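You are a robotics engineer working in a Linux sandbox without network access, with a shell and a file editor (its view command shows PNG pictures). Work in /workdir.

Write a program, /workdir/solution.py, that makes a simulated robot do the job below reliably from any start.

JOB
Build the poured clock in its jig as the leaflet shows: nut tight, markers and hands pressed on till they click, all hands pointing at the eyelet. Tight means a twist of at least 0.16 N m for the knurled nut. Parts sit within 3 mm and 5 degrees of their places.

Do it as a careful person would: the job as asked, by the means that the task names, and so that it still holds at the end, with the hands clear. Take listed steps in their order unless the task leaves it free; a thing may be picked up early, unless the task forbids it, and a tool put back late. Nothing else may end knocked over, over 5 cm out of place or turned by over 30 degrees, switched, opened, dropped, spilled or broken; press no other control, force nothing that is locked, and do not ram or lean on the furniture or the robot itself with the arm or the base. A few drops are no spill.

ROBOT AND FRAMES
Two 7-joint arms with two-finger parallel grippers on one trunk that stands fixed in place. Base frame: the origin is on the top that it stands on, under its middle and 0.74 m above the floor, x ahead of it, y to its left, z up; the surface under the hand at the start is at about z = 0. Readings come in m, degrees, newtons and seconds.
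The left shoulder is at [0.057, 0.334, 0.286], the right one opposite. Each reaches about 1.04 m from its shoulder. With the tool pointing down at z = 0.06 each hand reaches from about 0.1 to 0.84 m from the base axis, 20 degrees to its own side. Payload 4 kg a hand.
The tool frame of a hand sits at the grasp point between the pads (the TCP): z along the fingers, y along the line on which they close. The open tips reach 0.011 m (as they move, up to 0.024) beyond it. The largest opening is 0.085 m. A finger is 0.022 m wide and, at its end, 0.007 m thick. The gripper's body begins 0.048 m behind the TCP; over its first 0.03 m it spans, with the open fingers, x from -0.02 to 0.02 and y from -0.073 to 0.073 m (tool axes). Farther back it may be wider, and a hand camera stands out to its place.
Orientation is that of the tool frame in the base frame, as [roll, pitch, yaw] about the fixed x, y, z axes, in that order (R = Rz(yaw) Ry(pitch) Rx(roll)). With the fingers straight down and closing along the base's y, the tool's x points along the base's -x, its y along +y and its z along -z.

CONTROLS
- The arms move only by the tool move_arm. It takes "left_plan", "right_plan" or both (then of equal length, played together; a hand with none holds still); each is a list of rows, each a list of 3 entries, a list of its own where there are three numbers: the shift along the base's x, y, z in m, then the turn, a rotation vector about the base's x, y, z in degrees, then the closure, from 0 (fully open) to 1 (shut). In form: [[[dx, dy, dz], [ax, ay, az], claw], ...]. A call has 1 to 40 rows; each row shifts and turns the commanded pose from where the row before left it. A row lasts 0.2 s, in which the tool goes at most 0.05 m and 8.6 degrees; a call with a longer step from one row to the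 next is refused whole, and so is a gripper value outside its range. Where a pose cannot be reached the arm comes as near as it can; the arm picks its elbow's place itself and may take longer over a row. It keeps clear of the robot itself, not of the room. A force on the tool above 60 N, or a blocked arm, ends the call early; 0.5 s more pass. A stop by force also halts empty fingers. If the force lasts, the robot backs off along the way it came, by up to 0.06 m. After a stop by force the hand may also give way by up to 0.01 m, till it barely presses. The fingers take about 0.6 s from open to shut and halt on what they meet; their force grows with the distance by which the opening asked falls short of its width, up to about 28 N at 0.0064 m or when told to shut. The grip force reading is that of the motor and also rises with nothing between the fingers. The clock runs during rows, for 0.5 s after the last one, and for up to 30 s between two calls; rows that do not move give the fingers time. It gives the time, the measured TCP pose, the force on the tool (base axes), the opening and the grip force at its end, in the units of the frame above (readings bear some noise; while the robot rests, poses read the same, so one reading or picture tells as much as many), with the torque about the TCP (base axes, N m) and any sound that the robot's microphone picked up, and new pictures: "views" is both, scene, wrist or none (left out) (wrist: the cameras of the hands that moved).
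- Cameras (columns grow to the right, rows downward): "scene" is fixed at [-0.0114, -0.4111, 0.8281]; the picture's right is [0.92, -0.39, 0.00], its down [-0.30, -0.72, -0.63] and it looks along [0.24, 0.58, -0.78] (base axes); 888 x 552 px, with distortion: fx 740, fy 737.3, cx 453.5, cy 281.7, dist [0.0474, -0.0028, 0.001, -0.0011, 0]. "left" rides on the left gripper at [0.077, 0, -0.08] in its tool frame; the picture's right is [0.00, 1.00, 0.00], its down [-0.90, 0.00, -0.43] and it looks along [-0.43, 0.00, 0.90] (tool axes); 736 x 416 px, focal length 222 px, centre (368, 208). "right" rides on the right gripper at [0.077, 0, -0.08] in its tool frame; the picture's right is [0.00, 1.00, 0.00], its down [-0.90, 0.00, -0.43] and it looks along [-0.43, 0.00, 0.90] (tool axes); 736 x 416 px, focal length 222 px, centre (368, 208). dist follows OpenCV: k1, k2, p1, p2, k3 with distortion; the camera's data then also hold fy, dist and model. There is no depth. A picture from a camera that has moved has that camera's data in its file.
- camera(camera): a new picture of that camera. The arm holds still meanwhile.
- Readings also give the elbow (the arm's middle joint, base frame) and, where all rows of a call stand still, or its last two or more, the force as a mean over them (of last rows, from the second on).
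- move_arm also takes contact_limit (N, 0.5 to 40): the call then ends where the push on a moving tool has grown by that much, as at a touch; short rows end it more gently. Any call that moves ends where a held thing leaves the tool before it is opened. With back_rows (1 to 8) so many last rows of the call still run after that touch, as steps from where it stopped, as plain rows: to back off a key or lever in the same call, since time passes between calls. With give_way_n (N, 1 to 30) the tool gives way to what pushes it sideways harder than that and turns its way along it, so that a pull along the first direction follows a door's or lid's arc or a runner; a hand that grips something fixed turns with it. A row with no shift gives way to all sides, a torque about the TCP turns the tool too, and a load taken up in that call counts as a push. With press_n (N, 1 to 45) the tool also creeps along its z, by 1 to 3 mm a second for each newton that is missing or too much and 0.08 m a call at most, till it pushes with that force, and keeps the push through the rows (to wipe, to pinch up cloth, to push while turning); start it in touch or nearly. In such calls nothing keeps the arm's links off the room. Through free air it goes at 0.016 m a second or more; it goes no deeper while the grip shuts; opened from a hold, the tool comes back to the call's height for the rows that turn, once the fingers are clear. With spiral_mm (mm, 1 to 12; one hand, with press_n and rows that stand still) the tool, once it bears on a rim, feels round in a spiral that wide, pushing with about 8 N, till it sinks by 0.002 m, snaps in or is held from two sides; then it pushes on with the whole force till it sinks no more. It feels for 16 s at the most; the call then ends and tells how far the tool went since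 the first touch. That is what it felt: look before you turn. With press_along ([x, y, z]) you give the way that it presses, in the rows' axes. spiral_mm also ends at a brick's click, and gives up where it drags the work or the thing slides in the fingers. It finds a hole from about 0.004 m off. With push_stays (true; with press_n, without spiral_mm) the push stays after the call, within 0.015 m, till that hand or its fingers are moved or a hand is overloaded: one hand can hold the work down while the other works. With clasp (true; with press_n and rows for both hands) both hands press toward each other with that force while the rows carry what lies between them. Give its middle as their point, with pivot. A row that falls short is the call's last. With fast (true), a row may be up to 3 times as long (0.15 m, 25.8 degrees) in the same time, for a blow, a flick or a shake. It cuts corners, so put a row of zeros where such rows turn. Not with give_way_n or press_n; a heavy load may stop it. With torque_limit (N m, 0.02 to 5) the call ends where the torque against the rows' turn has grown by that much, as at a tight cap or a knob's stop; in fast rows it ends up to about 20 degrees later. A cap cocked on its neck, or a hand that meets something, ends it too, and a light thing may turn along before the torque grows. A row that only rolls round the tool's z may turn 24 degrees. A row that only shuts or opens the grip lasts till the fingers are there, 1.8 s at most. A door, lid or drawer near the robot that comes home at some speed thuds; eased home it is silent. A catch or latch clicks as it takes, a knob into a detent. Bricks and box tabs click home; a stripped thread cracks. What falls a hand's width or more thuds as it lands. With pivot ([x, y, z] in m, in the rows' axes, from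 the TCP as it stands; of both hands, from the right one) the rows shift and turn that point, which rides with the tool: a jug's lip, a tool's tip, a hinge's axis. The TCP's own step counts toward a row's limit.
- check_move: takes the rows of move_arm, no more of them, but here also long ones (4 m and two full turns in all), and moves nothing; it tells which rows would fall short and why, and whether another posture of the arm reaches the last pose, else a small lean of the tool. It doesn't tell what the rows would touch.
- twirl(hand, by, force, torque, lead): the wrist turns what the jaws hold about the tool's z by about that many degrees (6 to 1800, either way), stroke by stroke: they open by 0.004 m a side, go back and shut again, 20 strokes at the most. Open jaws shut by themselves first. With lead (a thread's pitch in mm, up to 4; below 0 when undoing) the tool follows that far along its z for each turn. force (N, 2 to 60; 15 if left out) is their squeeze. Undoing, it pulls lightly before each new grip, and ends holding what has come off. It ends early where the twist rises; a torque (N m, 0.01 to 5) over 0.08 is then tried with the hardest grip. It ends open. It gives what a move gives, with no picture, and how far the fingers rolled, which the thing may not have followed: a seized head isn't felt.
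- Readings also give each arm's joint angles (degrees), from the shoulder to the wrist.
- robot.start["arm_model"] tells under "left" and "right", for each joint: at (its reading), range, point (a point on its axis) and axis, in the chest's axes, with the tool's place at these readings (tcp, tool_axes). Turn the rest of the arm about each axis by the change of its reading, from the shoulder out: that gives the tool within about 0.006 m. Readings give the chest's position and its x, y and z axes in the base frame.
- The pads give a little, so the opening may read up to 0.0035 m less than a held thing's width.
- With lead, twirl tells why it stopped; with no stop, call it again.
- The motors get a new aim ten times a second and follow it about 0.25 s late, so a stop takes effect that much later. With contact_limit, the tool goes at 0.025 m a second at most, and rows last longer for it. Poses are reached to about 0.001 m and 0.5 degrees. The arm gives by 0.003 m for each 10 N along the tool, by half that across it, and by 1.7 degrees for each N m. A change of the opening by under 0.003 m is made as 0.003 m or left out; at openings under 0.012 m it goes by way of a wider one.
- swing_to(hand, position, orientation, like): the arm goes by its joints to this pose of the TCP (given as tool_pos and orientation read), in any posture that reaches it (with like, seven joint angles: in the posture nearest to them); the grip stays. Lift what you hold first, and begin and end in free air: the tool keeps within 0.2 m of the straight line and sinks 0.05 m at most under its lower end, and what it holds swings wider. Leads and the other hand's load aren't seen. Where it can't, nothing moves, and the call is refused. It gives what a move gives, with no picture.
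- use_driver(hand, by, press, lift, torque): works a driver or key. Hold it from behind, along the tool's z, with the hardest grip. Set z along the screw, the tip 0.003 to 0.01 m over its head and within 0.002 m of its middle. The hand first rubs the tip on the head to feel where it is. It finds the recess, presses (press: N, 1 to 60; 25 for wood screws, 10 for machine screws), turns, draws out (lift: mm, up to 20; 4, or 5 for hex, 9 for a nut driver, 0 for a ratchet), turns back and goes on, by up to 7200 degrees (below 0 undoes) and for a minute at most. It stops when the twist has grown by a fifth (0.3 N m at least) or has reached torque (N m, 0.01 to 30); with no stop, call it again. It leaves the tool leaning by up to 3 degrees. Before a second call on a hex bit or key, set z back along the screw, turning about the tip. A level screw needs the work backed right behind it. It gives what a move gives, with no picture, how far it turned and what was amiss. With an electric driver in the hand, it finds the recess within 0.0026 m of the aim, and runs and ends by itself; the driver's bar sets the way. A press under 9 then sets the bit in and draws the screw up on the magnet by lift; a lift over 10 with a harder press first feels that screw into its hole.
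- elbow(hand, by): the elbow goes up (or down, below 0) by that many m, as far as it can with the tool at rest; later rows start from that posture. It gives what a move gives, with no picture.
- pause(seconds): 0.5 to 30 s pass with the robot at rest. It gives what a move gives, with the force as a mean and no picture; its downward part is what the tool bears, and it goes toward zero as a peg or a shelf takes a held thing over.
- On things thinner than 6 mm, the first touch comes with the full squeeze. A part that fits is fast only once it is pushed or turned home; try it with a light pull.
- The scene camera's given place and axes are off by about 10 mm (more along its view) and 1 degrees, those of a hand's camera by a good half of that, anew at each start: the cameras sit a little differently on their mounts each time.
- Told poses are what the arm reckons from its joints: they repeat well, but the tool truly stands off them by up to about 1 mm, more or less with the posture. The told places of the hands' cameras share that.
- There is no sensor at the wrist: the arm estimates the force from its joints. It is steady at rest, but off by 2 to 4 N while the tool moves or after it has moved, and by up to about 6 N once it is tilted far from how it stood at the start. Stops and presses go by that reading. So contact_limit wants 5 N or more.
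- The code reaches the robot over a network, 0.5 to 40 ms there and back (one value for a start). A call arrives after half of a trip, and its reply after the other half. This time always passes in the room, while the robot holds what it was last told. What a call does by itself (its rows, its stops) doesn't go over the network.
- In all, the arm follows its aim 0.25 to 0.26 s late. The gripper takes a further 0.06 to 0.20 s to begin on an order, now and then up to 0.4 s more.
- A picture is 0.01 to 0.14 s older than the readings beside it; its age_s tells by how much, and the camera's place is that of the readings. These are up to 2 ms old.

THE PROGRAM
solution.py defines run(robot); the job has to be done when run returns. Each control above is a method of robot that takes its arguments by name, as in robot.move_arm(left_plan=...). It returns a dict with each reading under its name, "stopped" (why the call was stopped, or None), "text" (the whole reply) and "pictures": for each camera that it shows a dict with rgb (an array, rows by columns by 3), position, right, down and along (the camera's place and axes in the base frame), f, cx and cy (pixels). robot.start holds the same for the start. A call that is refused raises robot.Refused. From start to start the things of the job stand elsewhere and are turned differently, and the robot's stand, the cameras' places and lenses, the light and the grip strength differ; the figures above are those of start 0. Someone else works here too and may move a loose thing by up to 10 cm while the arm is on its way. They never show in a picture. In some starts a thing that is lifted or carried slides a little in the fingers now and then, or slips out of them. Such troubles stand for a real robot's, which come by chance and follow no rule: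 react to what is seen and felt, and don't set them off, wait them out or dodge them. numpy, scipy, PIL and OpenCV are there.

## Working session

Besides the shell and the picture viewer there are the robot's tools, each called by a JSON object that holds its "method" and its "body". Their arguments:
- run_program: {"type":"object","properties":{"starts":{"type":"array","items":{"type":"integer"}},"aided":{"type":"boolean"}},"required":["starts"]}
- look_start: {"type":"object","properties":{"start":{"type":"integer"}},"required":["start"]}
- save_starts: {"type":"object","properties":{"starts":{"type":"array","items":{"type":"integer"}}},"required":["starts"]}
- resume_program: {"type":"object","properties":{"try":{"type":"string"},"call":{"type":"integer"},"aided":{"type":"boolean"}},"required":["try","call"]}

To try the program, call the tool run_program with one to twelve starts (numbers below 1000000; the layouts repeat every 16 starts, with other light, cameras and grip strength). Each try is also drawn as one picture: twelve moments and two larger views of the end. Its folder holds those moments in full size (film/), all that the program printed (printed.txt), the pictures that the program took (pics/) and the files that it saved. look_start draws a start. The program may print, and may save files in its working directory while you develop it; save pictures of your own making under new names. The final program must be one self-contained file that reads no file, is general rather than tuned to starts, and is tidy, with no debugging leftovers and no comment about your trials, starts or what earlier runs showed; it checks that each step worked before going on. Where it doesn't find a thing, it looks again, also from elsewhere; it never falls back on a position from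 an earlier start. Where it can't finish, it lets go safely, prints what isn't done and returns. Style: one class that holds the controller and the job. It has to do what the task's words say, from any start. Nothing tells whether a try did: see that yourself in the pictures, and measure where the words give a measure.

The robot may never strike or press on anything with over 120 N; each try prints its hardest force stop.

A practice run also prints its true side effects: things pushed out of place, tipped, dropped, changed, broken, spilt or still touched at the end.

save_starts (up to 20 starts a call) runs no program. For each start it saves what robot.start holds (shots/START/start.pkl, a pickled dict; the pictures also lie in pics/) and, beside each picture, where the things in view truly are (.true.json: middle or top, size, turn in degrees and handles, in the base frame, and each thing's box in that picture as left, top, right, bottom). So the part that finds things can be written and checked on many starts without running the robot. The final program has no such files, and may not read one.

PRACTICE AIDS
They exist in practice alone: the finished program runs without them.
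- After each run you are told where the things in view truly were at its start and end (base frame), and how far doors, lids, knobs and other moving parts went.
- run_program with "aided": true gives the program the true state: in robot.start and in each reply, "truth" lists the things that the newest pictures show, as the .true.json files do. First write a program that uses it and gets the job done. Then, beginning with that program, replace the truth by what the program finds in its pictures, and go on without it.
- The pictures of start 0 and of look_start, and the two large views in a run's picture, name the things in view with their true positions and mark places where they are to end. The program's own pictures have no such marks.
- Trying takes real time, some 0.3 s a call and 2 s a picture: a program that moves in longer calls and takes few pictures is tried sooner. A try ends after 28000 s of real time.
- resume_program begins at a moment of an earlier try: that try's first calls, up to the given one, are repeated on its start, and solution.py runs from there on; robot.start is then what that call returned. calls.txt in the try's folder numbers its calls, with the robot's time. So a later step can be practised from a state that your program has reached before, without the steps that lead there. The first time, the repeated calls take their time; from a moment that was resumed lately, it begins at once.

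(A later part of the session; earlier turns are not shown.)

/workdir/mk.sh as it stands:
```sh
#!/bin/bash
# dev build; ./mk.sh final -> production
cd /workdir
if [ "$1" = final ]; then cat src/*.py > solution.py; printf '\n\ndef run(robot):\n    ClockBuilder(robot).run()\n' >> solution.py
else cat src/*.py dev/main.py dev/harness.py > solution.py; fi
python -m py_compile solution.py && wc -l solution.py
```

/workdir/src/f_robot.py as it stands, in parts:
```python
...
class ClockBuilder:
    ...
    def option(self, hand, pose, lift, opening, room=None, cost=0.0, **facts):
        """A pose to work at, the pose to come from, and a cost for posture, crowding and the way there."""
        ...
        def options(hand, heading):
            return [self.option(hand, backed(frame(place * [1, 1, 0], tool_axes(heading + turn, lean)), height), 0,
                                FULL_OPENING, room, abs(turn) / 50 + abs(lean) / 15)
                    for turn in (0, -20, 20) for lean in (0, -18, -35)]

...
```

```bash
cd /workdir && cat src/d_find.py src/e_grasps.py
```

```text
# ---------------------------------------------------------------- finding parts in pictures

def grid_over(low, high, cell):
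    xs, ys = (np.arange(a, b, cell) for a, b in zip(low, high))
    return np.stack(np.meshgrid(xs, ys, [0.0], indexing="ij"), -1)[:, :, 0]


def laid_flat(view, image, grid):
    """What an image of the view shows at the points of a level grid."""
    steps = np.array([grid[0, 1] - grid[0, 0], grid[1, 0] - grid[0, 0], grid[0, 0] - view.pose[:3, 3]])
    lens = np.array([[view.f, 0, view.centre[0]], [0, view.f, view.centre[1]], [0, 0, 1]])
    return cv2.warpPerspective(image, lens @ (steps @ view.pose[:3, :3]).T, grid.shape[1::-1],
                               flags=cv2.WARP_INVERSE_MAP | cv2.INTER_LINEAR)


def from_above(views, grid, read):
    """The mean over the views of what they show on a level grid; near views count most."""
    total, weights = 0, np.float32(1e-3)
    for view in views:
        weight = cv2.erode(laid_flat(view, layer(view, "worth"), grid), np.ones((3, 3)))[..., None]
        total = total + np.atleast_3d(read(view)) * weight
        weights = weights + weight
    return total / weights


def likely_places(views, part, level, low, high, count):
    """Where the views agree on the part's cue, the likeliest place first."""
    cue = part.cue
    cell = 3.0 if cue.radius > 40 else 1.5
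    grid = grid_over(low, high, cell) + UP * (level + cue.height)
    across = grid_over(*np.outer([-1, 1], [1, 1]) * (np.ceil(cue.radius * 1.8 / cell) + [[0], [0.5]]) * cell, cell)
    radius, angle = np.linalg.norm(across, axis=2), np.arctan2(across[..., 0], across[..., 1])

    def match(image, kernel, scale):
        return cv2.filter2D(image, -1, kernel / scale.sum(), borderType=cv2.BORDER_CONSTANT)

    score = 1.0
    if cue.tint:
        tint = from_above(views, grid, lambda view: laid_flat(view, layer(view, cue.tint), grid))[..., 0]
        inner, outer = radius < cue.radius * 0.9, abs(radius / cue.radius - 1.55) < 0.25
        score = match(tint, inner, inner) - (0 if cue.rings else 0.8 * match(tint, outer, outer))
    if cue.rings:
        field = from_above(views, grid, lambda view: edge_field(laid_flat(view, view.rgb, grid), 0.6))
        band = sum(np.exp(-((radius - ring) / cell) ** 2) for ring in cue.rings)
        score = score * np.maximum(0, sum(match(field[..., i], band * wave(2 * angle), band)
                                          for i, wave in enumerate((np.cos, np.sin))))
    peaks = np.argwhere((score == ndimage.maximum_filter(score, int(2 * cue.radius / cell) | 1)) & (score > 0.06))
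    peaks = sorted(map(tuple, peaks), key=lambda peak: -score[peak])[:count]
    return [(score[peak], grid[peak] * [1, 1, 0]) for peak in peaks]


def best_views(views, place, count):
    worth = [sample(layer(view, "worth"), project(view, place + raised(square(8), 0))).min() for view in views]
    return [views[i] for i in np.argsort(worth)[::-1][:count] if worth[i] > 0.15 * max(worth)]


def projected_edges(view, part, pose):
    """A part's visible edge points, and their pixel places, normals and lengths in the view."""
    edges = outline(part, apply(np.linalg.inv(pose), view.pose[:3, 3]))
    pixels = project(view, apply(pose, edges[:, :3]))
    along = project(view, apply(pose, edges[:, :3] + 0.1 * edges[:, 3:6])) - pixels
    seen = sample(view.clear, pixels) > 0.9
    lengths = np.linalg.norm(along, axis=1) * 10 * edges[:, 6]
    return edges[seen, :3], pixels[seen], unit(along[seen, ::-1] * [1, -1]), lengths[seen]


def best_shift(views, part, pose, shifts):
    """Tries a pose at each shift: edges found count for it, edges missing against it."""
    total = np.zeros(len(shifts))
    for view in views:
        points, _, normals, lengths = projected_edges(view, part, pose)
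        field = sample(layer(view, "edges"), project(view, apply(pose, points) + shifts[:, None]))
        doubled = np.c_[normals[:, 0] ** 2 - normals[:, 1] ** 2, 2 * normals.prod(1)]
        total += ((field * doubled).sum(2) - 0.3) @ lengths
    return total.max(), shifted(pose, shifts[total.argmax()])


def nearest_edges(view, pixels, normals, reach):
    """How far along its normal each pixel's edge lies, and how sure that edge is."""
    steps = np.arange(-reach - 1, reach + 1.01, 0.25)
    line = pixels[:, None] + normals[:, None] * steps[:, None]
    profile = sum(sample(view.rgb, line + side * normals[:, None, ::-1] * [1, -1], cv2.INTER_CUBIC)
                  for side in (-0.7, 0, 0.7)) / 3
    slope, steps = np.linalg.norm(profile[:, 4:] - profile[:, :-4], axis=2), steps[3:-3]
    before, here, after = slope[:, :-2], slope[:, 1:-1], slope[:, 2:]
    worth = (here >= after) * (here > before) * np.sqrt(here) * np.exp(-(steps / reach) ** 2)
    best = np.arange(len(pixels)), worth.argmax(1)
    bend = np.minimum(before[best] - 2 * here[best] + after[best], -1e-6)
    offsets = steps[best[1]] + np.clip(0.125 * (before[best] - after[best]) / bend, -0.25, 0.25)
    return offsets, ramp(here[best], 4, 18) * (worth.max(1) > 0)


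def refine(views, part, pose, loose=(3, 3, 0.01, 0.01, 0.01, 5), axes=np.eye(3)):
    """Draws a pose onto the edges in the views; loose says how far it may be off along and about the axes."""
    start, total = pose, np.zeros(6)
    pivot = frame(apply(pose, part.middle), axes)
    for reach in (2.5, 1.5, 1, 1):
        rows = []
        for view in views:
            points, pixels, normals, lengths = projected_edges(view, part, pose)
            points = apply(pose, points)
            lever = np.radians(points - apply(pose, part.middle))
            motions = [*axes.T, *(np.cross(axis, lever) for axis in axes.T)]
            rates = [((project(view, points + 0.01 * motion) - pixels) * normals).sum(1) * 100 for motion in motions]
            rows.append(np.column_stack([*nearest_edges(view, pixels, normals, reach), lengths, *rates]))
        rows = np.vstack(rows)
        offsets, sure, lengths, rates = rows[:, 0], rows[:, 1], rows[:, 2], rows[:, 3:]
        prior, change = 1 / np.square(loose), np.zeros(6)
        for _ in range(8):
            weights = sure / (1 + ((offsets - rates @ change) / (0.35 * reach)) ** 2) ** 2
            change = np.linalg.solve((rates.T * weights) @ rates + np.diag(prior),
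                                     (rates.T * weights) @ offsets - prior * total)
        total += change
        pose = pivot @ nudge(total) @ np.linalg.inv(pivot) @ start
    hits = sure * np.exp(-((offsets - rates @ change) / 0.7) ** 2)
    tint = share_of(views, part.tint, apply(pose, part.paint)) if part.tint else 1.0
    return SimpleNamespace(part=part, pose=pose, views=views, gain=(hits - 0.35) @ lengths / len(views),
                           quality=hits @ lengths / (lengths.sum() + 1) * ramp(tint, 0.1, 0.45))


def place_of(thing):
    return apply(thing.pose, thing.part.middle)


def share_of(views, tint, points):
    """How much of the points shows a tint, from 0 to 1."""
    seen, tints = (np.array([sample(image(view), project(view, points)) for view in views])
                   for image in (lambda view: view.clear, lambda view: layer(view, tint)))
    return float((tints * seen).sum() / (seen.sum() + 0.01))


def identify(views, part, poses, span=3.75, **freedom):
    """The pose, among those given and their level shifts, that best explains the views."""
    shifts = grid_over([-span] * 2, [span + 0.1] * 2, 1.25).reshape(-1, 3)
    tried = sorted((best_shift(views, part, pose, shifts) for pose in poses), key=lambda item: -item[0])
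    return max((refine(views, part, pose, **freedom) for _, pose in tried[:3]), key=lambda found: found.gain)


def search(views, part, levels, low, high, known, count):
    """The best sightings of a part within the bounds, leaving out what the known things account for."""
    claimed = ndimage.maximum_filter(heights_of(known), 5)
    places = [(score, place + UP * level) for level in levels
              for score, place in likely_places(views, part, level, low, high, count + 16)
              if look_up(claimed, place) < level + 1]
    sightings, tried = [], []
    for score, place in sorted(places, key=lambda item: -item[0]):
        near = best_views(views, place + UP * part.top, 4 if part.kind == "marker" else 3)
        if near and len(tried) < count + 4 and all(apart(place, other) > 10 for other in tried):
            tried.append(place)
            poses = resting_poses(part, [level for level in levels if abs(level - place[2]) < 20], place)
            found = identify(near, part, poses)
            if part.kind == "marker" and place_of(found)[2] < 25:
                on_table = place_of(found)[2] < 12
                ground = raised(circle(15, place[:2]), 0 if on_table else TRAY_TOP)
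                found.quality *= ramp(share_of(near, "table" if on_table else "wood", ground), 0.2, 0.5)
            sightings.append((found.quality * (1 + score), found))
    return [found for _, found in sorted(sightings, key=lambda item: -item[0]) if found.quality > SURE][:count]


# ---------------------------------------------------------------- free room

def footprints(views):
    """Where something stands on the bench: no two views see the bare table through a spot just above it."""
    grid = grid_over(BENCH_LOW, BENCH_HIGH, BENCH_CELL) + 9 * UP
    through = sum(laid_flat(view, layer(view, "table") * (layer(view, "worth") > 0.03), grid) for view in views)
    return ndimage.binary_opening(ndimage.binary_closing(through < 1.3, iterations=2), iterations=2)


def heights_of(things):
    """A map of the bench that tells how high these things stand."""
    heights = np.zeros(np.ceil((BENCH_HIGH - BENCH_LOW) / BENCH_CELL).astype(int), np.float32)
    bodies = [apply(thing.pose, np.vstack([raised(body.corners, body.low), raised(body.corners, body.high)]))
              for thing in things for body in thing.part.solids]
    for corners in sorted(bodies, key=lambda corners: corners[:, 2].max()):
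        cells = np.round((corners[:, :2] - BENCH_LOW) / BENCH_CELL).astype(np.int32)
        cv2.fillConvexPoly(heights, cv2.convexHull(cells[:, ::-1].copy()), corners[:, 2].max())
    return heights


def look_up(chart, points):
    cells = np.round((points[..., :2] - BENCH_LOW) / BENCH_CELL).astype(int)
    return chart[tuple(np.moveaxis(np.clip(cells, 0, np.array(chart.shape[:2]) - 1), -1, 0))]


def with_margins(heights):
    return np.dstack([cv2.dilate(heights, cv2.getStructuringElement(cv2.MORPH_ELLIPSE, (size, size)))
                      for size in (1, 3, 5, 9)])


@lru_cache
def hand_points(opening):
    """Points all over the fingers, the gripper, its camera and the wrist, in the tool frame."""
    points = [block[0] + x * (block[4] - block[0]) + np.array([1 - y, y, 0, 0]) @ (block[:4] - block[0]) * (1 - z)
              + np.array([0, 0, 1 - y, y]) @ (block[:4] - block[0]) * z
              for block in gripper_boxes(opening) for x in np.linspace(0, 1, 5) for y in (0, 0.5, 1)
              for z in (0, 0.15, 0.4, 1)]
    return np.vstack([points, raised(square(20) + [77, 0], -65)]
                     + [raised(circle(50, count=12), z) for z in (-110, -170, -230)])


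def crowding(room, pose, opening):
    """A cost for how near a hand comes to what stands round it; room holds the heights with their margins."""
    points = apply(pose, hand_points(round(opening)))
    inside = look_up(room, points) > points[:, 2:]
    return float(np.sqrt(inside.sum(0)) @ [3, 0.8, 0.25, 0.08])


# ---------------------------------------------------------------- ways to take hold

def grips_for(thing, rack_heading):
    """Each way to take a thing: its use (mount it, pass it on, or only move it), a cost, a pose and a width."""
    part, pose = thing.part, thing.pose
    if part.kind == "marker":
        return standing_marker_grips(thing) if abs(pose[2, 2]) > 0.7 else lying_marker_grips(thing)
    racked = abs(pose[2, 3] - part.rests[0]) < 1.5
    if part.repeat:
        headings = bearing(pose[:3, 0]) + np.arange(0, 360, min(part.repeat, 180))
    else:
        headings = rack_heading + np.arange(0, 360, 180 if racked else 20)
    point = apply(pose, UP * (part.tips if racked else max(part.tips, 0.3)))
    return [("mount", 0, grip_pose(point, heading, part.width), part.width) for heading in headings]


def standing_marker_grips(thing):
    part, upright = thing.part, thing.pose[2, 2] > 0
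    low = place_of(thing) - UP * (4 if upright else 2.5)
    grips = []
    for heading in range(0, 360, 15):
        for inset in (11, 5, 17):
            cost = abs(inset - 11) / 10
            if upright:
                point = apply(thing.pose, UP * part.tips)
                grips.append(("mount", cost, grip_pose(point, heading, part.width, 0, inset), part.width))
            else:
                point = apply(thing.pose, UP * 4.2)
                grips.append(("pass", cost, grip_pose(point, heading, part.peg, 0, inset), part.peg))
        grips += [("move", 4 - lean / 30, grip_pose(low, heading, part.width, lean, inset), part.width)
                  for lean, inset in ((-20, 7), (-35, 3))]
    return grips


def lying_marker_grips(thing):
    part, along = thing.part, bearing(thing.pose[:3, 2])
    grips = [("pass", 0, grip_pose(apply(thing.pose, UP * 4.2) - 4 * UP, along, part.peg, 0, 0), part.peg)]
    for turn in (0, 90, 180, 270):
        middle, width = (7.5, 15) if turn % 180 else (10, part.width)
        low = apply(thing.pose, UP * middle) - 4 * UP
        grips += [("move", 4 - lean / 30 + abs(inset - 11) / 20 + turn % 180 / 180,
                   grip_pose(low, along + turn, width, lean, inset), width)
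                  for lean, inset in ((0, 11), (0, 4), (0, 18), (-25, 4))]
    return grips


def cradle(angle, flips, squeeze):
    """Both hands' poses in the face's frame, their open fingers' edges against its rim from either side."""
    reach = 11 + np.sqrt((FACE.width / 2) ** 2 - (CRADLE_OPENING / 2) ** 2) - squeeze
    return {hand: grip_pose(SIDE[hand] * reach * toward(angle) - 8 * UP, angle + flip, CRADLE_OPENING)
            for hand, flip in zip(HANDS, flips)}


def on_the_table(thing):
    """The thing's pose with its middle over the origin and its lowest point on the table."""
    lowest = min(apply(thing.pose, body.rims[:, :3])[:, 2].min() for body in thing.part.solids)
    return shifted(thing.pose, -np.r_[place_of(thing)[:2], lowest])
```

```bash
cd /workdir && sed -n 1,330p src/f_robot.py
```

```text
# ---------------------------------------------------------------- the robot and its job

CRADLE_OPENING = 50.0
PARKING = {"left": (330, 480, 260), "right": (380, -480, 260)}
SURVEY = {  # the camera's place, then the tool's heading and lean
    "left": [(330, 340, 250, 45, 0), (330, 90, 250, 15, 0), (300, -50, 220, 90, 20), (300, 130, 250, 100, -20),
             (260, 0, 250, 170, 0), (400, 130, 220, 180, -15), (330, 230, 250, 180, 15), (300, 60, 230, 235, 0),
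             (350, 340, 250, 250, 0)],
    "right": [(330, -270, 250, -40, 0), (330, -20, 250, -15, 0), (300, -50, 220, -90, 20), (320, -320, 250, -100, 0),
              (330, -400, 250, -180, 0), (400, -130, 220, -180, -15), (240, -190, 260, -170, 15),
              (240, 40, 250, -180, 0), (300, -100, 240, -235, -20), (320, -370, 250, -250, 0)]}
KIT = [(FACE, 1), (MOVEMENT, 1), (NUT, 1), (RUBBER, 1), (STEEL, 1), (HOUR_HAND, 1), (MINUTE_HAND, 1), (SECOND_HAND, 1),
       (LARGE, 4), (SMALL, 8)]


class ClockBuilder:
    """Finds the kit with the hands' cameras and builds the clock. A mishap raises RuntimeError and is tried again."""

    def __init__(self, robot):
        self.robot = robot
        self.state = robot.start
        chest = np.array(robot.start["chest position"]) * 1000
        self.arms = {hand: arm_from(robot.start["arm_model"][hand], chest) for hand in HANDS}
        self.cameras = {hand: SimpleNamespace(mount=np.eye(4), offset=np.zeros(3), grey=np.full(3, 128.0))
                        for hand in HANDS}
        self.aim = {hand: self.pose(hand) for hand in HANDS}
        self.opening = {hand: FULL_OPENING for hand in HANDS}
        self.load = {hand: None for hand in HANDS}
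        self.clicked = False
        self.loose, self.built = [], []
        self.jig = self.anchor = self.clock = self.clutter = self.leaflet = self.rack_heading = None

    # ------------------------------------------------------------ moving

    def pose(self, hand):
        """The measured tool pose, in the frame that both arms share."""
        position = np.array(self.state[hand + "_tool_pos"]) * 1000 - self.cameras[hand].offset
        return frame(position, rot("xyz", self.state[hand + "_orientation"]))

    def width(self, hand):
        return self.state[hand + "_grip_width"] * 1000

    def plans(self, paths):
        return {hand + "_plan": [[((b[:3, 3] - a[:3, 3]) / 1000).tolist(),
                                  Rotation.from_matrix(b[:3, :3] @ a[:3, :3].T).as_rotvec(degrees=True).tolist(),
                                  1 - self.opening[hand] / FULL_OPENING]
                                 for a, b in zip([self.aim[hand]] + poses, poses)] for hand, poses in paths.items()}

    def follow(self, paths, **options):
        """Takes the hands through their poses, a row each; tells whether they got to the end."""
        for first in range(0, max(map(len, paths.values())), 40):
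            pieces = {hand: poses[first:first + 40] for hand, poses in paths.items()}
            self.state = self.robot.move_arm(**self.plans(pieces), **options)
            self.clicked |= any(line.startswith("heard") and "snap" in line for line in self.state["text"].split("\n"))
            for hand, piece in pieces.items():
                self.aim[hand] = self.pose(hand) if self.state["stopped"] or "press_n" in options else piece[-1]
            if self.state["stopped"]:
                return False
        return True

    def move(self, hand, goal, step=20.0, **options):
        return self.follow({hand: between(self.aim[hand], goal, step)}, **options)

    def set_grip(self, hand, opening):
        self.opening[hand] = opening
        self.follow({hand: [self.aim[hand]]})

    def reachable(self, paths):
        sparse = {hand: poses[::-int(np.ceil(len(poses) / 40))][::-1] for hand, poses in paths.items()}
        return "fall short" not in self.robot.check_move(**self.plans(sparse))["text"]

    def spins(self, hand, goal):
        """Both ways to turn to the goal's heading, first the one that leaves the wrist most room."""
        arm, start = self.arms[hand], self.aim[hand]
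        first, last = (bearing(backed(pose, arm.hand)[:3, 3] - arm.shoulder) for pose in (start, goal))
        short = wrap(heading_of(goal) - heading_of(start))
        roll = self.state[hand + "_joint angles"][6] * arm.signs[6] + wrap(last - first)
        return sorted((short, short - np.copysign(360, short)), key=lambda spin: abs(roll - spin) + 0.3 * abs(spin))

    def route(self, hand, goal, spin):
        """Up, across and down to the goal, keeping the wrist out of the dead zone round the shoulder."""
        arm, start = self.arms[hand], self.aim[hand]
        if apart(start[:3, 3], goal[:3, 3]) < 12 and abs(spin) < 20:
            return between(start, goal, 30, spin) + [goal]
        first, last = (at_height(pose, max(pose[2, 3], TRAVEL_Z)) for pose in (start, goal))
        nearest = min(apart(backed(pose, arm.hand)[:3, 3], arm.shoulder) for pose in (first, last))
        across = []
        for pose in between(first, last, 36, spin):
            out = (backed(pose, arm.hand)[:3, 3] - arm.shoulder) * [1, 1, 0]
            across.append(shifted(pose, unit(out) * max(0, nearest - np.linalg.norm(out))))
        path = between(start, first, 40, least=0)
        for pose in across:
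            path += between((path or [start])[-1], pose, 48, least=0)
        return path + between(last, goal, 30, least=0) + [goal]

    def travel(self, hand, goal, beyond=None):
        """Goes to a pose in free air if a way there, and on to the pose beyond, is in reach."""
        for spin in self.spins(hand, goal):
            path = self.route(hand, goal, spin)
            if self.reachable({hand: path + ([] if beyond is None else between(goal, beyond, 30))}):
                self.arrive(hand, self.follow({hand: path}))
                return True
        return False

    def swing(self, hand, goal):
        """Goes to a pose by the joints, for when the present posture has no way there."""
        self.move(hand, at_height(self.aim[hand], max(self.aim[hand][2, 3], 220)), 40)
        high = at_height(goal, max(goal[2, 3], 220))
        for _, joints in postures(self.arms[hand], high)[:3]:
            try:
                self.state = self.robot.swing_to(
                    hand=hand, position=((high[:3, 3] + self.cameras[hand].offset) / 1000).tolist(), like=joints.tolist(),
                    orientation=Rotation.from_matrix(high[:3, :3]).as_euler("xyz", degrees=True).tolist())
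            except self.robot.Refused:
                continue
            self.aim[hand] = self.pose(hand)
            return True
        return False

    def arrive(self, hand, undisturbed):
        """After a move in free air: trims the aim toward where the tool is, and checks the hand's load."""
        gap = self.pose(hand)[:3, 3] - self.aim[hand][:3, 3]
        self.aim[hand] = self.pose(hand) if np.linalg.norm(gap) > 3 else blend(self.aim[hand], self.pose(hand), 0.4)
        if self.load[hand] and not self.holds(hand):
            raise RuntimeError(f"the {self.load[hand].part.name} left the fingers")
        if not undisturbed:
            raise RuntimeError(f"the {hand} arm was stopped on its way")

    def holds(self, hand):
        return abs(self.width(hand) - self.load[hand].width) < 3.5

    def option(self, hand, pose, lift, opening, room=None, cost=0.0, **facts):
        """A pose to work at, the pose to come from, and a cost for posture, crowding and the way there."""
        hover = backed(pose, lift)
        found = postures(self.arms[hand], pose)
        cost += found[0][0] if found else np.inf
        if found and room is not None:
            cost += crowding(room, pose, opening)
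        cost += abs(wrap(heading_of(pose) - heading_of(self.aim[hand]))) / 300 + self.parked(hand)
        return SimpleNamespace(hand=hand, pose=pose, hover=hover, opening=opening, cost=cost, **facts)

    def go_over_best(self, options, alone=True):
        """Brings a hand over the cheapest option that it can work, and returns that option."""
        options = sorted((option for option in options if option.cost < np.inf), key=lambda option: option.cost)
        options = [option for option in options[:10] if option.cost < options[0].cost + 6]
        options.sort(key=lambda option: option.hand != options[0].hand)
        for by_joints in (False, True):
            for option in options[:3] if by_joints else options:
                if alone:
                    self.park(OTHER[option.hand])
                if not self.load[option.hand]:
                    self.opening[option.hand] = option.opening
                if (not by_joints or self.swing(option.hand, option.hover)) \
                        and self.travel(option.hand, option.hover, option.pose):
                    return option
        raise RuntimeError("a place is out of reach")

    def parked(self, hand):
        return apart(self.aim[hand][:3, 3], PARKING[hand]) < 20

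    def park(self, hand):
        if not self.parked(hand):
            self.go_over_best([self.option(hand, frame(PARKING[hand], tool_axes(heading)), 0, FULL_OPENING)
                               for heading in range(0, 360, 30)], alone=False)

    def feel_down(self, hand, goal, limit=6.0):
        """Goes on along the tool to just past the goal, or till it meets that force; tells how far short it ends."""
        self.move(hand, backed(goal, -limit / 3), 2.5, contact_limit=limit)
        return float((goal[:3, 3] - self.pose(hand)[:3, 3]) @ goal[:3, 2])

    def back_off(self, hand, by=60.0):
        start = self.aim[hand]
        path = between(start, backed(start, 10), 5) + between(backed(start, 10), backed(start, by), 25)
        self.arrive(hand, self.follow({hand: path}))

    # ------------------------------------------------------------ looking

    def look(self, hand):
        picture = self.robot.camera(camera=hand)["pictures"][hand]
        camera = self.cameras[hand]
        return view_from(picture, camera, shifted(self.pose(hand), camera.offset), self.width(hand))

    def survey(self, hand):
        """Pictures of the hand's side of the bench from all round."""
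        self.park(OTHER[hand])
        self.opening[hand] = FULL_OPENING
        views = []
        for *place, heading, lean in SURVEY[hand]:
            pose = frame(place, tool_axes(heading, lean)) @ frame([-77, 0, 80])
            if self.travel(hand, pose) or (self.swing(hand, pose) and self.travel(hand, pose)):
                views.append(self.look(hand))
        return views

    def look_round(self, place, hands=HANDS, height=140.0):
        """Pictures of a place from up to four sides, by the hand that has it easiest."""
        room = self.room() if self.jig else None

        def options(hand, heading):
            return [self.option(hand, backed(frame(place * [1, 1, 0], tool_axes(heading + turn, lean)), height), 0,
                                FULL_OPENING, room, abs(turn) / 50 + abs(lean) / 15)
                    for turn in (0, -20, 20) for lean in (0, -18, -35)]

        sides = {hand: [options(hand, bearing(self.arms[hand].shoulder - place) + turn) for turn in (-120, -40, 40, 120)]
                 for hand in hands}
        hand = min(hands, key=lambda hand: sum(min(8, *(option.cost for option in side)) for side in sides[hand]))
        roll = self.state[hand + "_joint angles"][6] * self.arms[hand].signs[6]
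        views = []
        for side in sides[hand][::1 if roll > 0 else -1]:
            with suppress(RuntimeError):
                self.go_over_best(side)
                views.append(self.look(hand))
        return views

    def calibrate(self, hand, views):
        """Measures a hand's camera from its views, keeping what is known of the arm's offset."""
        offset = self.cameras[hand].offset
        self.cameras[hand] = measure_camera(views)
        self.cameras[hand].offset = offset
        for view in views:
            corrected(view, self.cameras[hand])

    def take_bearings(self):
        """Measures both cameras, ties both arms to the jig and finds the kit."""
        views, jig = [], None
        for hand in ("right", "left"):
            seen = self.survey(hand)
            if jig is None:
                self.calibrate(hand, seen)
                sightings = search(seen, JIG, [0], BENCH_LOW, BENCH_HIGH, [], 1)
                if not sightings:
                    raise RuntimeError("the jig was not found")
                jig = sightings[0]
            close = self.look_round(place_of(jig), [hand], 150)
            self.calibrate(hand, seen + close)
            found = identify(close, JIG, [jig.pose, shifted(jig.pose, 2 * UP)], loose=(3, 3, 3, 0.01, 0.01, 5))
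            if hand == "right":
                ways = [at_height(turned(found.pose, turn), 0) for turn in (0, 180)]
                jig.pose = max(ways, key=lambda pose: share_of(close, "plain", apply(pose, [[EYELET, 0, 56]])))
            offset = place_of(found) - place_of(jig)
            self.cameras[hand].offset += offset
            self.aim[hand] = shifted(self.aim[hand], -offset)
            views += [corrected(view, self.cameras[hand]) for view in seen + close]
        self.jig, self.anchor, self.clock = jig, jig, jig.pose
        self.built = [SimpleNamespace(part=JIG_BULK, pose=jig.pose)]
        spots = np.vstack([camera.spots for camera in self.cameras.values()])
        tall = spots[(spots[:, 2] > 60) & (spots[:, 0] > place_of(jig)[0] + 100)]
        self.leaflet = np.median(tall[:, 0] - LEAFLET_SLOPE * tall[:, 2]) if len(tall) else BENCH_HIGH[0]
        self.take_stock(views)

    def take_stock(self, views):
        """Finds the loose parts, and maps what else stands on the bench."""
        self.loose = []
        for part, count in KIT:
            self.loose += search(views, part, part.rests, BENCH_LOW, (self.leaflet - 10, BENCH_HIGH[1]),
                                 self.built + self.loose, count)
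        self.clutter = footprints(views) & (ndimage.maximum_filter(heights_of(
            [thing for thing in self.loose if thing.part.kind in ("marker", "movement")]), 3) == 0)
        racked = [place_of(thing) for thing in self.loose if thing.part.kind == "washer"]
        self.rack_heading = bearing(racked[0] - racked[1]) + 90 if len(racked) > 1 else 0.0

    def room(self, thing=None, ahead=False):
        """How high things stand round a loose thing; ahead counts the face as already in the jig."""
        others = [other for other in self.loose + self.built if other is not thing]
        if ahead:
            others.append(SimpleNamespace(part=FACE, pose=at_height(self.clock, FACE.seat)))
        heights = heights_of(others)
        if thing is None or on_the_table(thing)[2, 3] > thing.pose[2, 3] - 4:
            heights = np.maximum(heights, CLUTTER_HEIGHT * self.clutter)
        ahead_of_leaflet = BENCH_LOW[0] + BENCH_CELL * np.arange(len(heights)) - self.leaflet + 15
        return with_margins(np.maximum(heights, ahead_of_leaflet[:, None] / LEAFLET_SLOPE).astype(np.float32))

    def seek(self, part, near=None):
        """Looks for a part that is not where it was: round its last place, then over the whole bench."""
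        levels = sorted({0.0, *part.rests})
        high = np.array([self.leaflet - 10, BENCH_HIGH[1]])
        known = self.loose + self.built
        found = []
        if near is not None:
            found = search(self.look_round(near), part, levels, np.maximum(near[:2] - 140, BENCH_LOW),
                           np.minimum(near[:2] + 140, high), known, 1)
        if not found:
            found = search(self.survey("left") + self.survey("right"), part, levels, BENCH_LOW, high, known, 1)
        if not found:
            raise RuntimeError(f"a {part.name} was not found")
        self.loose += found
        return found[0]

    def forget(self, thing):
        self.loose = [other for other in self.loose if other is not thing]

    def confirm(self, thing, view):
        """The thing as a close view shows it, or None if it is not there as believed."""
        seen = identify([view], thing.part, [thing.pose])
        if seen.quality < SURE or apart(place_of(seen), place_of(thing)) > 4:
            return None
        if thing.part.kind == "marker":
            views = [view] + thing.views[:2]
            rival = identify(views, thing.part, resting_poses(thing.part, thing.part.rests, place_of(seen)))
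            differs = rival.pose[:3, 2] @ seen.pose[:3, 2] < 0.8 or abs(rival.pose[2, 3] - seen.pose[2, 3]) > 4
            if differs and rival.gain > refine(views, thing.part, seen.pose).gain + 3:
                return None
        return seen

    def load_seen(self, hand, view):
        """The held part as the hand's camera shows it."""
        tool, load = self.pose(hand), self.load[hand]
        shifts = np.outer(np.arange(-8, 8.1, 0.5), tool[:3, 0])
        turns = np.arange(-12, 13, 2) if load.part.kind == "hand" else [0]
        _, pose = max((best_shift([view], load.part, turned(tool @ load.grip, turn), shifts) for turn in turns),
                      key=lambda item: item[0])
        return refine([view], load.part, pose, (3, 0.1, 0.01, 0.01, 0.01, 3), tool[:3, :3])

    # ------------------------------------------------------------ handling

    def grasps(self, thing, ahead=False):
        room, slack = self.room(thing, ahead), 20 if thing.part is MOVEMENT else 9
        return [self.option(hand, pose, 60, width + slack, room, cost, use=use, width=width)
                for use, cost, pose, width in grips_for(thing, self.rack_heading) for hand in HANDS]

    def pick(self, thing):
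        """Takes hold of a thing after a close look at it, and lifts it; returns the grasp."""
        for _ in range(4):
            grasp = self.go_over_best(self.grasps(thing))
            seen = self.confirm(thing, self.look(grasp.hand))
            if seen:
                break
            self.forget(thing)
            thing = self.seek(thing.part, place_of(thing))
```

```bash
cd /workdir && sed -n 330,640p src/f_robot.py; cat dev/main.py dev/harness.py
```

```text
            thing = self.seek(thing.part, place_of(thing))
        else:
            raise RuntimeError(f"a {thing.part.name} is not where it was seen")
        hand, part = grasp.hand, thing.part
        goal = seen.pose @ np.linalg.inv(thing.pose) @ grasp.pose
        thing.pose = seen.pose
        self.move(hand, backed(goal, 22))
        if not self.move(hand, goal, 4, contact_limit=6):
            if np.linalg.norm(self.pose(hand)[:3, 3] - goal[:3, 3]) > 2.5:
                raise RuntimeError(f"the fingers met something beside the {part.name}")
            self.move(hand, backed(self.aim[hand], 0.6))
        grip = np.linalg.inv(self.pose(hand)) @ seen.pose
        grip[1, 3] -= apply(grip, UP * 7.5 if part.kind == "marker" else np.zeros(3))[1]
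        self.set_grip(hand, part.width - 4 if part is RUBBER else 0)
        if abs(self.width(hand) - grasp.width) > 2.5:
            self.set_grip(hand, grasp.opening)
            raise RuntimeError(f"the fingers missed the {part.name}")
        self.forget(thing)
        self.load[hand] = SimpleNamespace(part=part, grip=grip, width=self.width(hand), rest=on_the_table(thing))
        self.back_off(hand)
        return grasp

    def release(self, hand):
        """Lets go and backs off; returns the part where it was left."""
        load = self.load[hand]
        left = SimpleNamespace(part=load.part, pose=self.pose(hand) @ load.grip, views=[])
        self.load[hand] = None
        self.set_grip(hand, load.width + 9)
        self.back_off(hand)
        return left

    def set_down(self, hand):
        """Puts the load on a free spot of the table that is easy to reach; returns it as a loose thing."""
        load, room = self.load[hand], self.room(ahead=True)
        free = ndimage.distance_transform_edt(room[..., 0] < 5) * BENCH_CELL
        needed = 20 + max(np.linalg.norm(body.corners, axis=1).max() for body in load.part.solids)

        def bother(spot):
            return (sum(max(0, abs(apart(spot, self.arms[arm].shoulder) - 470) - 160) for arm in (hand, "right")) / 15
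                    + apart(spot, self.aim[hand][:3, 3]) / 200 - min(look_up(free, spot), needed + 25) / 12)

        spots = grid_over((120, -500), (self.leaflet - 70, 400), 20).reshape(-1, 3)
        spots = sorted(spots[look_up(free, spots) > needed], key=bother)[:8]
        rests = [frame(spot, rot("z", turn)) @ load.rest for spot in spots for turn in range(0, 360, 30)]
        choice = self.go_over_best([self.option(hand, rest @ np.linalg.inv(load.grip), 40, load.width + 9, room,
                                                bother(rest[:3, 3]), rest=rest) for rest in rests])
        self.move(hand, shifted(choice.pose, 8 * UP))
        self.move(hand, shifted(choice.pose, -3 * UP), 2, contact_limit=5)
        thing = self.release(hand)
        thing.pose = choice.rest
        self.loose.append(thing)
        return thing

    def hand_over(self, giver):
        """The other hand takes the marker, held by its peg, by the head; returns that hand."""
        taker, load = OTHER[giver], self.load[giver]
        heading, meeting = -90 * SIDE[taker], np.array([400, self.clock[1, 3] + 140, 200])
        taking = frame(meeting, tool_axes(heading, 90) @ rot("z", 180)) @ frame(UP * -fingertip(load.part.width))
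        grip = frame(UP * (fingertip(load.part.width) + load.part.tips), rot("x", 180))
        givings = [taking @ grip @ frame(np.zeros(3), rot("z", turn)) @ np.linalg.inv(load.grip)
                   for turn in range(0, 360, 2)]
        giving = max(givings, key=lambda pose: pose[2, 0] - pose[2, 2])
        self.go_over_best([self.option(giver, giving, 0, 0)])
        self.go_over_best([self.option(taker, taking, 50, 34)], alone=False)
        taking = self.pose(giver) @ np.linalg.inv(giving) @ taking
        self.move(taker, backed(taking, 15))
        if not self.move(taker, taking, 3, contact_limit=6):
            self.move(taker, backed(self.aim[taker], 2))
        self.set_grip(taker, 0)
        if abs(self.width(taker) - load.part.width) > 2.5:
            self.set_grip(taker, 34)
            raise RuntimeError(f"the {taker} hand missed the {load.part.name}")
        self.load[taker] = SimpleNamespace(part=load.part, grip=grip, width=self.width(taker), rest=np.eye(4))
        self.release(giver)
        return taker

    def rearrange(self, grasp):
        """Stands or lays a marker that was taken in a grip unfit for mounting where it is easier to take."""
        return self.set_down(self.hand_over(grasp.hand) if grasp.use == "pass" else grasp.hand)

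    def fetch(self, part):
        """Returns the hand that holds such a part, gripped fit for mounting."""
        for _ in range(5):
            things = [thing for thing in self.loose if thing.part is part] or [self.seek(part)]
            grasp = self.pick(min(things, key=lambda thing: apart(place_of(thing), self.clock[:3, 3])))
            if grasp.use == "mount":
                return grasp.hand
            self.rearrange(grasp)
        raise RuntimeError(f"no good grip on a {part.name}")

    def recover(self):
        """After a mishap: frees the hands, sets down what they hold and looks for what they lost."""
        lost = []
        for hand in HANDS:
            if self.load[hand] and not self.holds(hand):
                lost.append((self.load[hand].part, self.pose(hand)[:3, 3]))
                self.load[hand] = None
            self.aim[hand] = self.pose(hand)
            if not self.parked(hand):
                self.back_off(hand, 50)
        for hand in HANDS:
            if self.load[hand]:
                self.set_down(hand)
        for part, near in lost:
            self.seek(part, near)

    def attempt(self, step, *arguments):
        for tries_left in reversed(range(5)):
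            try:
                return step(*arguments)
            except RuntimeError as mishap:
                if not tries_left:
                    raise
                print(f"Trying again: {mishap}.")
                self.recover()

    # ------------------------------------------------------------ the job

    def line_up(self, hand, place, turns, above):
        """Carries the load over its seat and lines it up from one look at both; returns the tool's pose there."""
        load = self.load[hand]
        seats = [self.clock @ frame(place + UP * load.part.seat, rot("z", turn)) for turn in turns]
        room = self.room()
        choice = self.go_over_best([self.option(hand, seat @ np.linalg.inv(load.grip), above - load.part.seat,
                                                load.width + 9, room, seat=seat) for seat in seats])
        view = self.look(hand)
        held, anchor = self.load_seen(hand, view), refine([view], self.anchor.part, self.anchor.pose)
        load.grip = np.linalg.inv(self.pose(hand)) @ held.pose
        return anchor.pose @ np.linalg.inv(self.anchor.pose) @ choice.seat @ np.linalg.inv(load.grip)

    def slip_on(self, hand, goal, first, slack):
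        """Lowers the load from the first height to within slack of the goal, trying round about where it catches."""
        self.move(hand, backed(goal, first), 15)
        for offset in [np.zeros(2), *circle(0.9, count=6), *circle(1.8, count=8)]:
            trial = shifted(goal, np.r_[offset, 0])
            if offset.any():
                self.move(hand, at_height(self.aim[hand], self.aim[hand][2, 3] + 1.5))
                self.move(hand, at_height(trial, self.aim[hand][2, 3]))
            short = self.feel_down(hand, trial)
            if not self.holds(hand):
                break
            if short < slack:
                return trial
        raise RuntimeError(f"the {self.load[hand].part.name} does not go on")

    def check_seated(self, hand, left, tolerance=2.0):
        """Looks at a part that was just let go; it counts as built if it lies at its seat."""
        seen = identify([self.look(hand)], left.part, [at_height(left.pose, left.part.seat)], 2.5)
        if seen.quality < SURE or apart(place_of(seen), self.clock[:3, 3]) > tolerance:
            self.loose.append(left)
            raise RuntimeError(f"the {left.part.name} does not sit right")
        self.built.append(seen)
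        return seen

    def tidy_markers(self):
        """Stands all markers upright where they can be taken once the face is in the jig."""
        for _ in range(30):
            awkward = [thing for thing in self.loose if thing.part.kind == "marker" and not any(
                grasp.use == "mount" and grasp.cost < 4.5 for grasp in self.grasps(thing, ahead=True))]
            if not awkward:
                return
            self.rearrange(self.pick(awkward[0]))

    def mount_movement(self):
        hand = self.fetch(MOVEMENT)
        self.slip_on(hand, self.line_up(hand, np.zeros(3), range(0, 360, 90), 70), 10, 2.5)
        self.anchor = self.check_seated(hand, self.release(hand), 2.5)
        self.clock = frame(place_of(self.anchor) * [1, 1, 0], self.jig.pose[:3, :3])

    def mount_washer(self, part):
        hand = self.fetch(part)
        self.slip_on(hand, self.line_up(hand, np.zeros(3), range(0, 360, 30), 95), 86 - part.seat, 4.5)
        self.check_seated(hand, self.release(hand))

    def carry_face(self, hold, poses, **options):
        return self.follow({hand: [pose @ hold[hand] for pose in poses] for hand in HANDS}, **options)

    def reach_round_face(self, face, seat):
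        """Brings both hands over the face's rim in a way that also lets them set it on its seat."""
        room, ways = self.room(face), []
        for angle in range(0, 360, 10):
            for flips in ((0, 0), (180, 180), (180, 0)):
                options = [self.option(hand, pose @ hold, 60, CRADLE_OPENING, room) for pose in (face.pose, seat)
                           for hand, hold in cradle(angle, flips, -4).items()]
                across = abs(wrap(bearing(options[0].pose[:3, 3] - options[1].pose[:3, 3]) - 90)) / 60
                ways.append((sum(option.cost for option in options) + across ** 2, angle, flips, options[:2]))
        above = [at_height(pose, 100) for pose in (face.pose, seat)]
        carry = [face.pose, *between(*above, 30), seat]
        for cost, angle, flips, options in sorted(ways, key=lambda way: way[0])[:12]:
            if cost == np.inf:
                break
            with suppress(RuntimeError):
                self.go_over_best(options[:1])
                self.go_over_best(options[1:], alone=False)
                if self.reachable({hand: [pose @ hold for pose in carry]
                                   for hand, hold in cradle(angle, flips, 0).items()}):
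                    return angle, flips
        raise RuntimeError("the face is out of reach")

    def mount_face(self):
        face = next((thing for thing in self.loose if thing.part is FACE), None) or self.seek(FACE)
        seat = at_height(self.clock, FACE.seat)
        way = self.reach_round_face(face, seat)
        seen = identify([self.look(hand) for hand in HANDS], FACE, [face.pose])
        if seen.quality < SURE:
            self.forget(face)
            self.seek(FACE, place_of(face))
            raise RuntimeError("the face was not where it had been")
        loose, tight = cradle(*way, -4), cradle(*way, 6)
        self.carry_face(loose, between(at_height(seen.pose, seen.pose[2, 3] + 60), seen.pose, 12))
        for squeeze in (0, 2, 4, 6):
            self.carry_face(cradle(*way, squeeze), [seen.pose])
        lifted, over = at_height(seen.pose, 100), at_height(seat, 100)
        self.carry_face(tight, between(seen.pose, lifted, 7) + between(lifted, over, 18, least=8)
                        + between(over, at_height(over, 88), 6))
        over = at_height(over, 88)
        held = identify([self.look(hand) for hand in HANDS], FACE, [over], loose=(3, 3, 2, 0.5, 0.5, 5))
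        if held.quality < SURE:
            raise RuntimeError("the face left the hands")
        self.forget(face)
        correction = np.linalg.inv(held.pose) @ over
        correction = frame(correction[:3, 3], rot("z", bearing(correction[:3, 0])))
        self.carry_face(tight, [pose @ correction for pose in [over] * 2 + between(over, at_height(seat, 52), 4)])
        self.carry_face(tight, [pose @ correction for pose in between(at_height(seat, 52), at_height(seat, 43), 2)],
                        contact_limit=6)
        self.carry_face(loose, [seat @ correction] * 2 + between(seat, at_height(seat, 110), 15))
        placed = identify([self.look(hand) for hand in HANDS], FACE, [seat], loose=(3, 3, 3, 2, 2, 5))
        if placed.quality < SURE or abs(placed.pose[2, 3] - FACE.seat) > 2 or placed.pose[2, 2] < np.cos(np.radians(2)):
            self.loose.append(placed)
            raise RuntimeError("the face does not sit right")
        self.anchor = refine(placed.views, FACE, seat)
        self.clock = at_height(self.anchor.pose, 0)
        self.built.append(self.anchor)

    def roll(self, hand, angle, sink, step, **options):
        """Turns the tool clockwise about its own axis; tells how far it turned, and whether it got to the end."""
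        start, before = self.aim[hand], self.state[hand + "_joint angles"][6]
        count = int(np.ceil(max(1, abs(angle) / step)))
        done = self.follow({hand: [backed(turned(start, -angle * t), -sink * t)
                                   for t in np.arange(1, count + 1) / count]}, **options)
        return abs(self.state[hand + "_joint angles"][6] - before), done

    def mount_nut(self):
        hand = self.fetch(NUT)
        goal = self.slip_on(hand, self.line_up(hand, np.zeros(3), range(0, 360, 30), 95), 86 - NUT.seat, 8)
        width, nut = self.load[hand].width, SimpleNamespace(part=NUT, pose=at_height(self.clock, NUT.seat))
        self.load[hand] = None
        total, stops = 0.0, 0
        while stops < 2:
            if total > 10 * 360:
                raise RuntimeError("the nut does not get tight")
            roll = self.state[hand + "_joint angles"][6] * self.arms[hand].signs[6]
            stroke = max(30, 120 - roll) if not stops else 70
            went, free = self.roll(hand, stroke, stroke / 360 + (not total), 24 if total < 4.5 * 360 else 12,
                                   torque_limit=0.2)
            total += went
            stops = stops + 1 if not free and total > 3 * 360 else 0
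            self.set_grip(hand, width + 9)
            if stops < 2:
                roll = self.state[hand + "_joint angles"][6] * self.arms[hand].signs[6]
                back = 60 if stops else 30 * round((roll + 120) / 30)
                self.move(hand, frame(goal[:3, 3] + 0.7 * UP, self.aim[hand][:3, :3]))
                self.roll(hand, -back, 0, 24)
                self.set_grip(hand, 0)
                if abs(self.width(hand) - width) > 2.5:
                    raise RuntimeError("the nut left the fingers")
        self.back_off(hand)
        self.built.append(nut)

    def press_home(self, hand, goal):
        """Pushes the load on till it clicks."""
        self.clicked = False
        self.feel_down(hand, goal, 16)
        if not self.clicked:
            self.follow({hand: [self.aim[hand]] * 3}, press_n=20, spiral_mm=2)
        if not self.clicked:
            raise RuntimeError(f"the {self.load[hand].part.name} does not click")

    def mount_marker(self, hour):
        hand = self.fetch(SMALL if hour % 3 else LARGE)
        goal = self.line_up(hand, HOURS[hour], range(0, 360, 20), 72)
        self.press_home(hand, self.slip_on(hand, goal, 8, 3.8))
        self.built.append(self.release(hand))

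    def mount_hand(self, part):
        hand = self.fetch(part)
        goal = self.line_up(hand, np.zeros(3), [0], 95)
        self.press_home(hand, self.slip_on(hand, goal, 86 - part.seat, 3.5))
        self.built.append(self.release(hand))

    def steps(self):
        return ([("finding the kit", self.take_bearings), ("standing the markers up", self.tidy_markers),
                 ("movement", self.mount_movement), ("rubber washer", self.mount_washer, RUBBER),
                 ("face", self.mount_face), ("steel washer", self.mount_washer, STEEL), ("nut", self.mount_nut)]
                + [(f"marker {hour or 12}", self.mount_marker, hour)
                   for hour in sorted(range(12), key=lambda hour: hour % 3 > 0)]
                + [(part.name, self.mount_hand, part) for part in (HOUR_HAND, MINUTE_HAND, SECOND_HAND)])

    def run(self):
        steps = self.steps()
        try:
            while steps:
                self.attempt(*steps[0][1:])
                steps.pop(0)
            print("The clock is built.")
        except RuntimeError as mishap:
            print(f"Gave up: {mishap}. Not done: {', '.join(step[0] for step in steps)}.")
        for hand in HANDS:
            with suppress(RuntimeError):
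                self.park(hand)

def _wrap(name, after):
    f = getattr(ClockBuilder, name)
    def g(self, *a, **k):
        r = f(self, *a, **k)
        try: after(self, r, *a, **k)
        except Exception: dbg('WRAPERR', _tb.format_exc()[-300:])
        return r
    setattr(ClockBuilder, name, g)
def _desc(t):
    return '%s %s ax%s yaw%.1f q%.2f' % (t.part.name, place_of(t), np.round(t.pose[:3, 2], 1), bearing(t.pose[:3, 0]), getattr(t, 'quality', 0))
def _true(self, t):
    T = [u for u in self.robot.truth or [] if t.part.name.split()[0] in u['name']]
    if not T: return ''
    u = min(T, key=lambda u: apart(np.array(u['centre']) * 1000, place_of(t)))
    return 'TRUE %s tilt%s yaw%s' % (np.array(u['centre']) * 1000, u['tilt'], u['yaw'])
_wrap('take_stock', lambda s, r, v: [dbg('  * jig', _desc(s.jig), 'leaflet %.0f' % s.leaflet, {h: (c.offset, c.mount[:3, 3]) for h, c in s.cameras.items()})] + [dbg('  * stock', _desc(t)) for t in s.loose])
_wrap('confirm', lambda s, r, t, v: dbg('  * confirm', _desc(t), '->', r and (place_of(r) - place_of(t), round(r.quality, 2)), _true(s, t)))
_wrap('load_seen', lambda s, r, h, v: dbg('  * held', r.part.name, 'd', (np.linalg.inv(s.pose(h)) @ r.pose)[:3, 3] - s.load[h].grip[:3, 3], 'dyaw %.1f q%.2f' % (wrap(bearing(r.pose[:3, 0]) - bearing((s.pose(h) @ s.load[h].grip)[:3, 0])), r.quality), 'at', apply(r.pose, UP * r.part.top / 2), _true(s, r)))
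_wrap('feel_down', lambda s, r, h, g, *a: dbg('  * short %.1f' % r, a, s.clicked))
_wrap('go_over_best', lambda s, r, o, **k: dbg('  * over', r.hand, getattr(r, 'use', ''), r.pose[:3, 3], 'h%.0f lean%.0f cost%.1f' % (heading_of(r.pose), np.degrees(np.arccos(-r.pose[2, 2] * 0.999999)), r.cost)))
_wrap('seek', lambda s, r, *a: dbg('  * seek', _desc(r), _true(s, r)))
_wrap('check_seated', lambda s, r, *a: dbg('  * seated', _desc(r), _true(s, r)))
_wrap('line_up', lambda s, r, *a: dbg('  * lineup shift', (r[:3, 3] - s.aim[a[0]][:3, 3])[:2], 'meas-aim', s.pose(a[0])[:3, 3] - s.aim[a[0]][:3, 3]))
_ident = identify
def identify(views, part, *a, **k):
    r = _ident(views, part, *a, **k)
    if part.kind in ('face', 'jig') and r.quality > 0.25: dbg('  * ident', _desc(r), 'tilt %.1f' % np.degrees(np.arccos(min(1, r.pose[2, 2]))))
    return r
_print = print
def print(*a, **k):
    _print(*a, **k)
    if 'file' not in k: dbg('!!!', *a)
def dev_main(robot):
    import os
    if os.path.exists('/workdir/dev/resume.txt'):
        src, n = open('/workdir/dev/resume.txt').read().split()
        d = _pk.load(open('/workdir/runs/%s/state%s.pkl' % (src, n), 'rb'))
        parts = {(p.name, len(p.solids)): p for p in globals().values() if isinstance(p, SimpleNamespace) and hasattr(p, 'solids')}
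        b = ClockBuilder.__new__(ClockBuilder); b.__dict__.update(d); b.robot = robot
        for t in b.loose + b.built + [b.jig, b.anchor]: t.part = parts[t.part.name, len(t.part.solids)]
        first = int(n)
    else:
        b = ClockBuilder(robot); first = 0
    steps = b.steps()[first:]
    last = int(os.environ.get('LAST', open('/workdir/dev/last.txt').read() if os.path.exists('/workdir/dev/last.txt') else 99))
    def marked(i, name, f):
        def g(*a):
            if g.fresh:
                g.fresh = False
                dbg('==== step %d %s after call %d t=%.0f' % (i, name, robot.n, robot.st.get('time', 0)))
                if i:
                    for t in b.loose + b.built + [b.jig, b.anchor]:
                        for v in getattr(t, 'views', []): v.maps = {}
                    if i in (1, 2, 4, 5, 7, 19): _pk.dump({k: v for k, v in b.__dict__.items() if k != 'robot'}, open('state%d.pkl' % i, 'wb'))
            return f(*a)
        g.fresh = True
        return g
    b.steps = lambda: [(s[0], marked(i + first, s[0], s[1]), *s[2:]) for i, s in enumerate(steps) if i + first <= last]
    b.run()
    _pk.dump(b.cameras, open('cal.pkl', 'wb'))


# ======== DEV HARNESS
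import pickle as _pk, time as _tm, traceback as _tb
np.set_printoptions(precision=1, suppress=True, linewidth=200)
_F = open('dbg.txt', 'w')
def dbg(*a): print(*a, file=_F, flush=True)
class Spy:
    def __init__(s, robot):
        s.r = robot; s.start = robot.start; s.Refused = robot.Refused; s.n = 0; s.st = robot.start; s.pics = []; s.truth = robot.start.get('truth'); s.t0 = _tm.time()
    def __getattr__(s, name):
        def call(**kw):
            s.n += 1
            try: r = getattr(s.r, name)(**kw)
            except s.Refused as e:
                dbg('#%d' % s.n, name, 'REFUSED', str(e)[:200]); raise
            if 'time' in r: s.st = r
            if r.get('truth'): s.truth = r['truth']
            if name == 'camera':
                h = kw['camera']; p = {k: v for k, v in r['pictures'][h].items() if k != 'rgb'}
                p.update(n=s.n, hand=h, truth=r.get('truth'), st={k: v for k, v in s.st.items() if k not in ('pictures', 'text', 'truth', 'arm_model')})
                s.pics.append(p); dbg('#%d cam %s' % (s.n, h[0]))
            elif name == 'check_move':
                if 'every row' not in r['text']: dbg('#%d check' % s.n, r['text'][:230].replace('\n', ' | '))
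            else:
                hs = [h for h in HANDS if h + '_plan' in kw or kw.get('hand') == h]
                ex = [l[:110] for l in r['text'].split('\n') if not l.startswith(('time', 'left', 'right', 'chest'))]
                opt = {k: v for k, v in kw.items() if not k.endswith('_plan') and k not in ('hand', 'position', 'orientation', 'like')}
                dbg('#%d t%.0f' % (s.n, r['time']), name[:5], *['%s %s %s w%.1f F%s q%s' % (h[0], np.array(r[h + '_tool_pos']) * 1000, np.round(r[h + '_orientation']).astype(int), r[h + '_grip_width'] * 1000, np.array(r[h + '_ft_force']), np.round(r[h + '_joint angles']).astype(int)) for h in hs], opt or '', ex or '')
            return r
        return call
    def save(s):
        _pk.dump(s.pics, open('log.pkl', 'wb')); dbg('REAL %.0f s, cpu %.0f s, %d pics' % (_tm.time() - s.t0, _tm.process_time(), len(s.pics)))
def run(robot):
    spy = Spy(robot)
    try: dev_main(spy)
    except Exception:
        dbg(_tb.format_exc()); print(_tb.format_exc()[-600:])
    spy.save()
```

```bash
cd /workdir && python - <<'E'
p='src/f_robot.py'; s=open(p).read()
s=s.replace("""        options.sort(key=lambda option: option.hand != options[0].hand)
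""","""        options = sorted(options, key=lambda option: option.hand != options[0].hand)
""")
open(p,'w').write(s)
E
./mk.sh
```

```text
1447 solution.py
```

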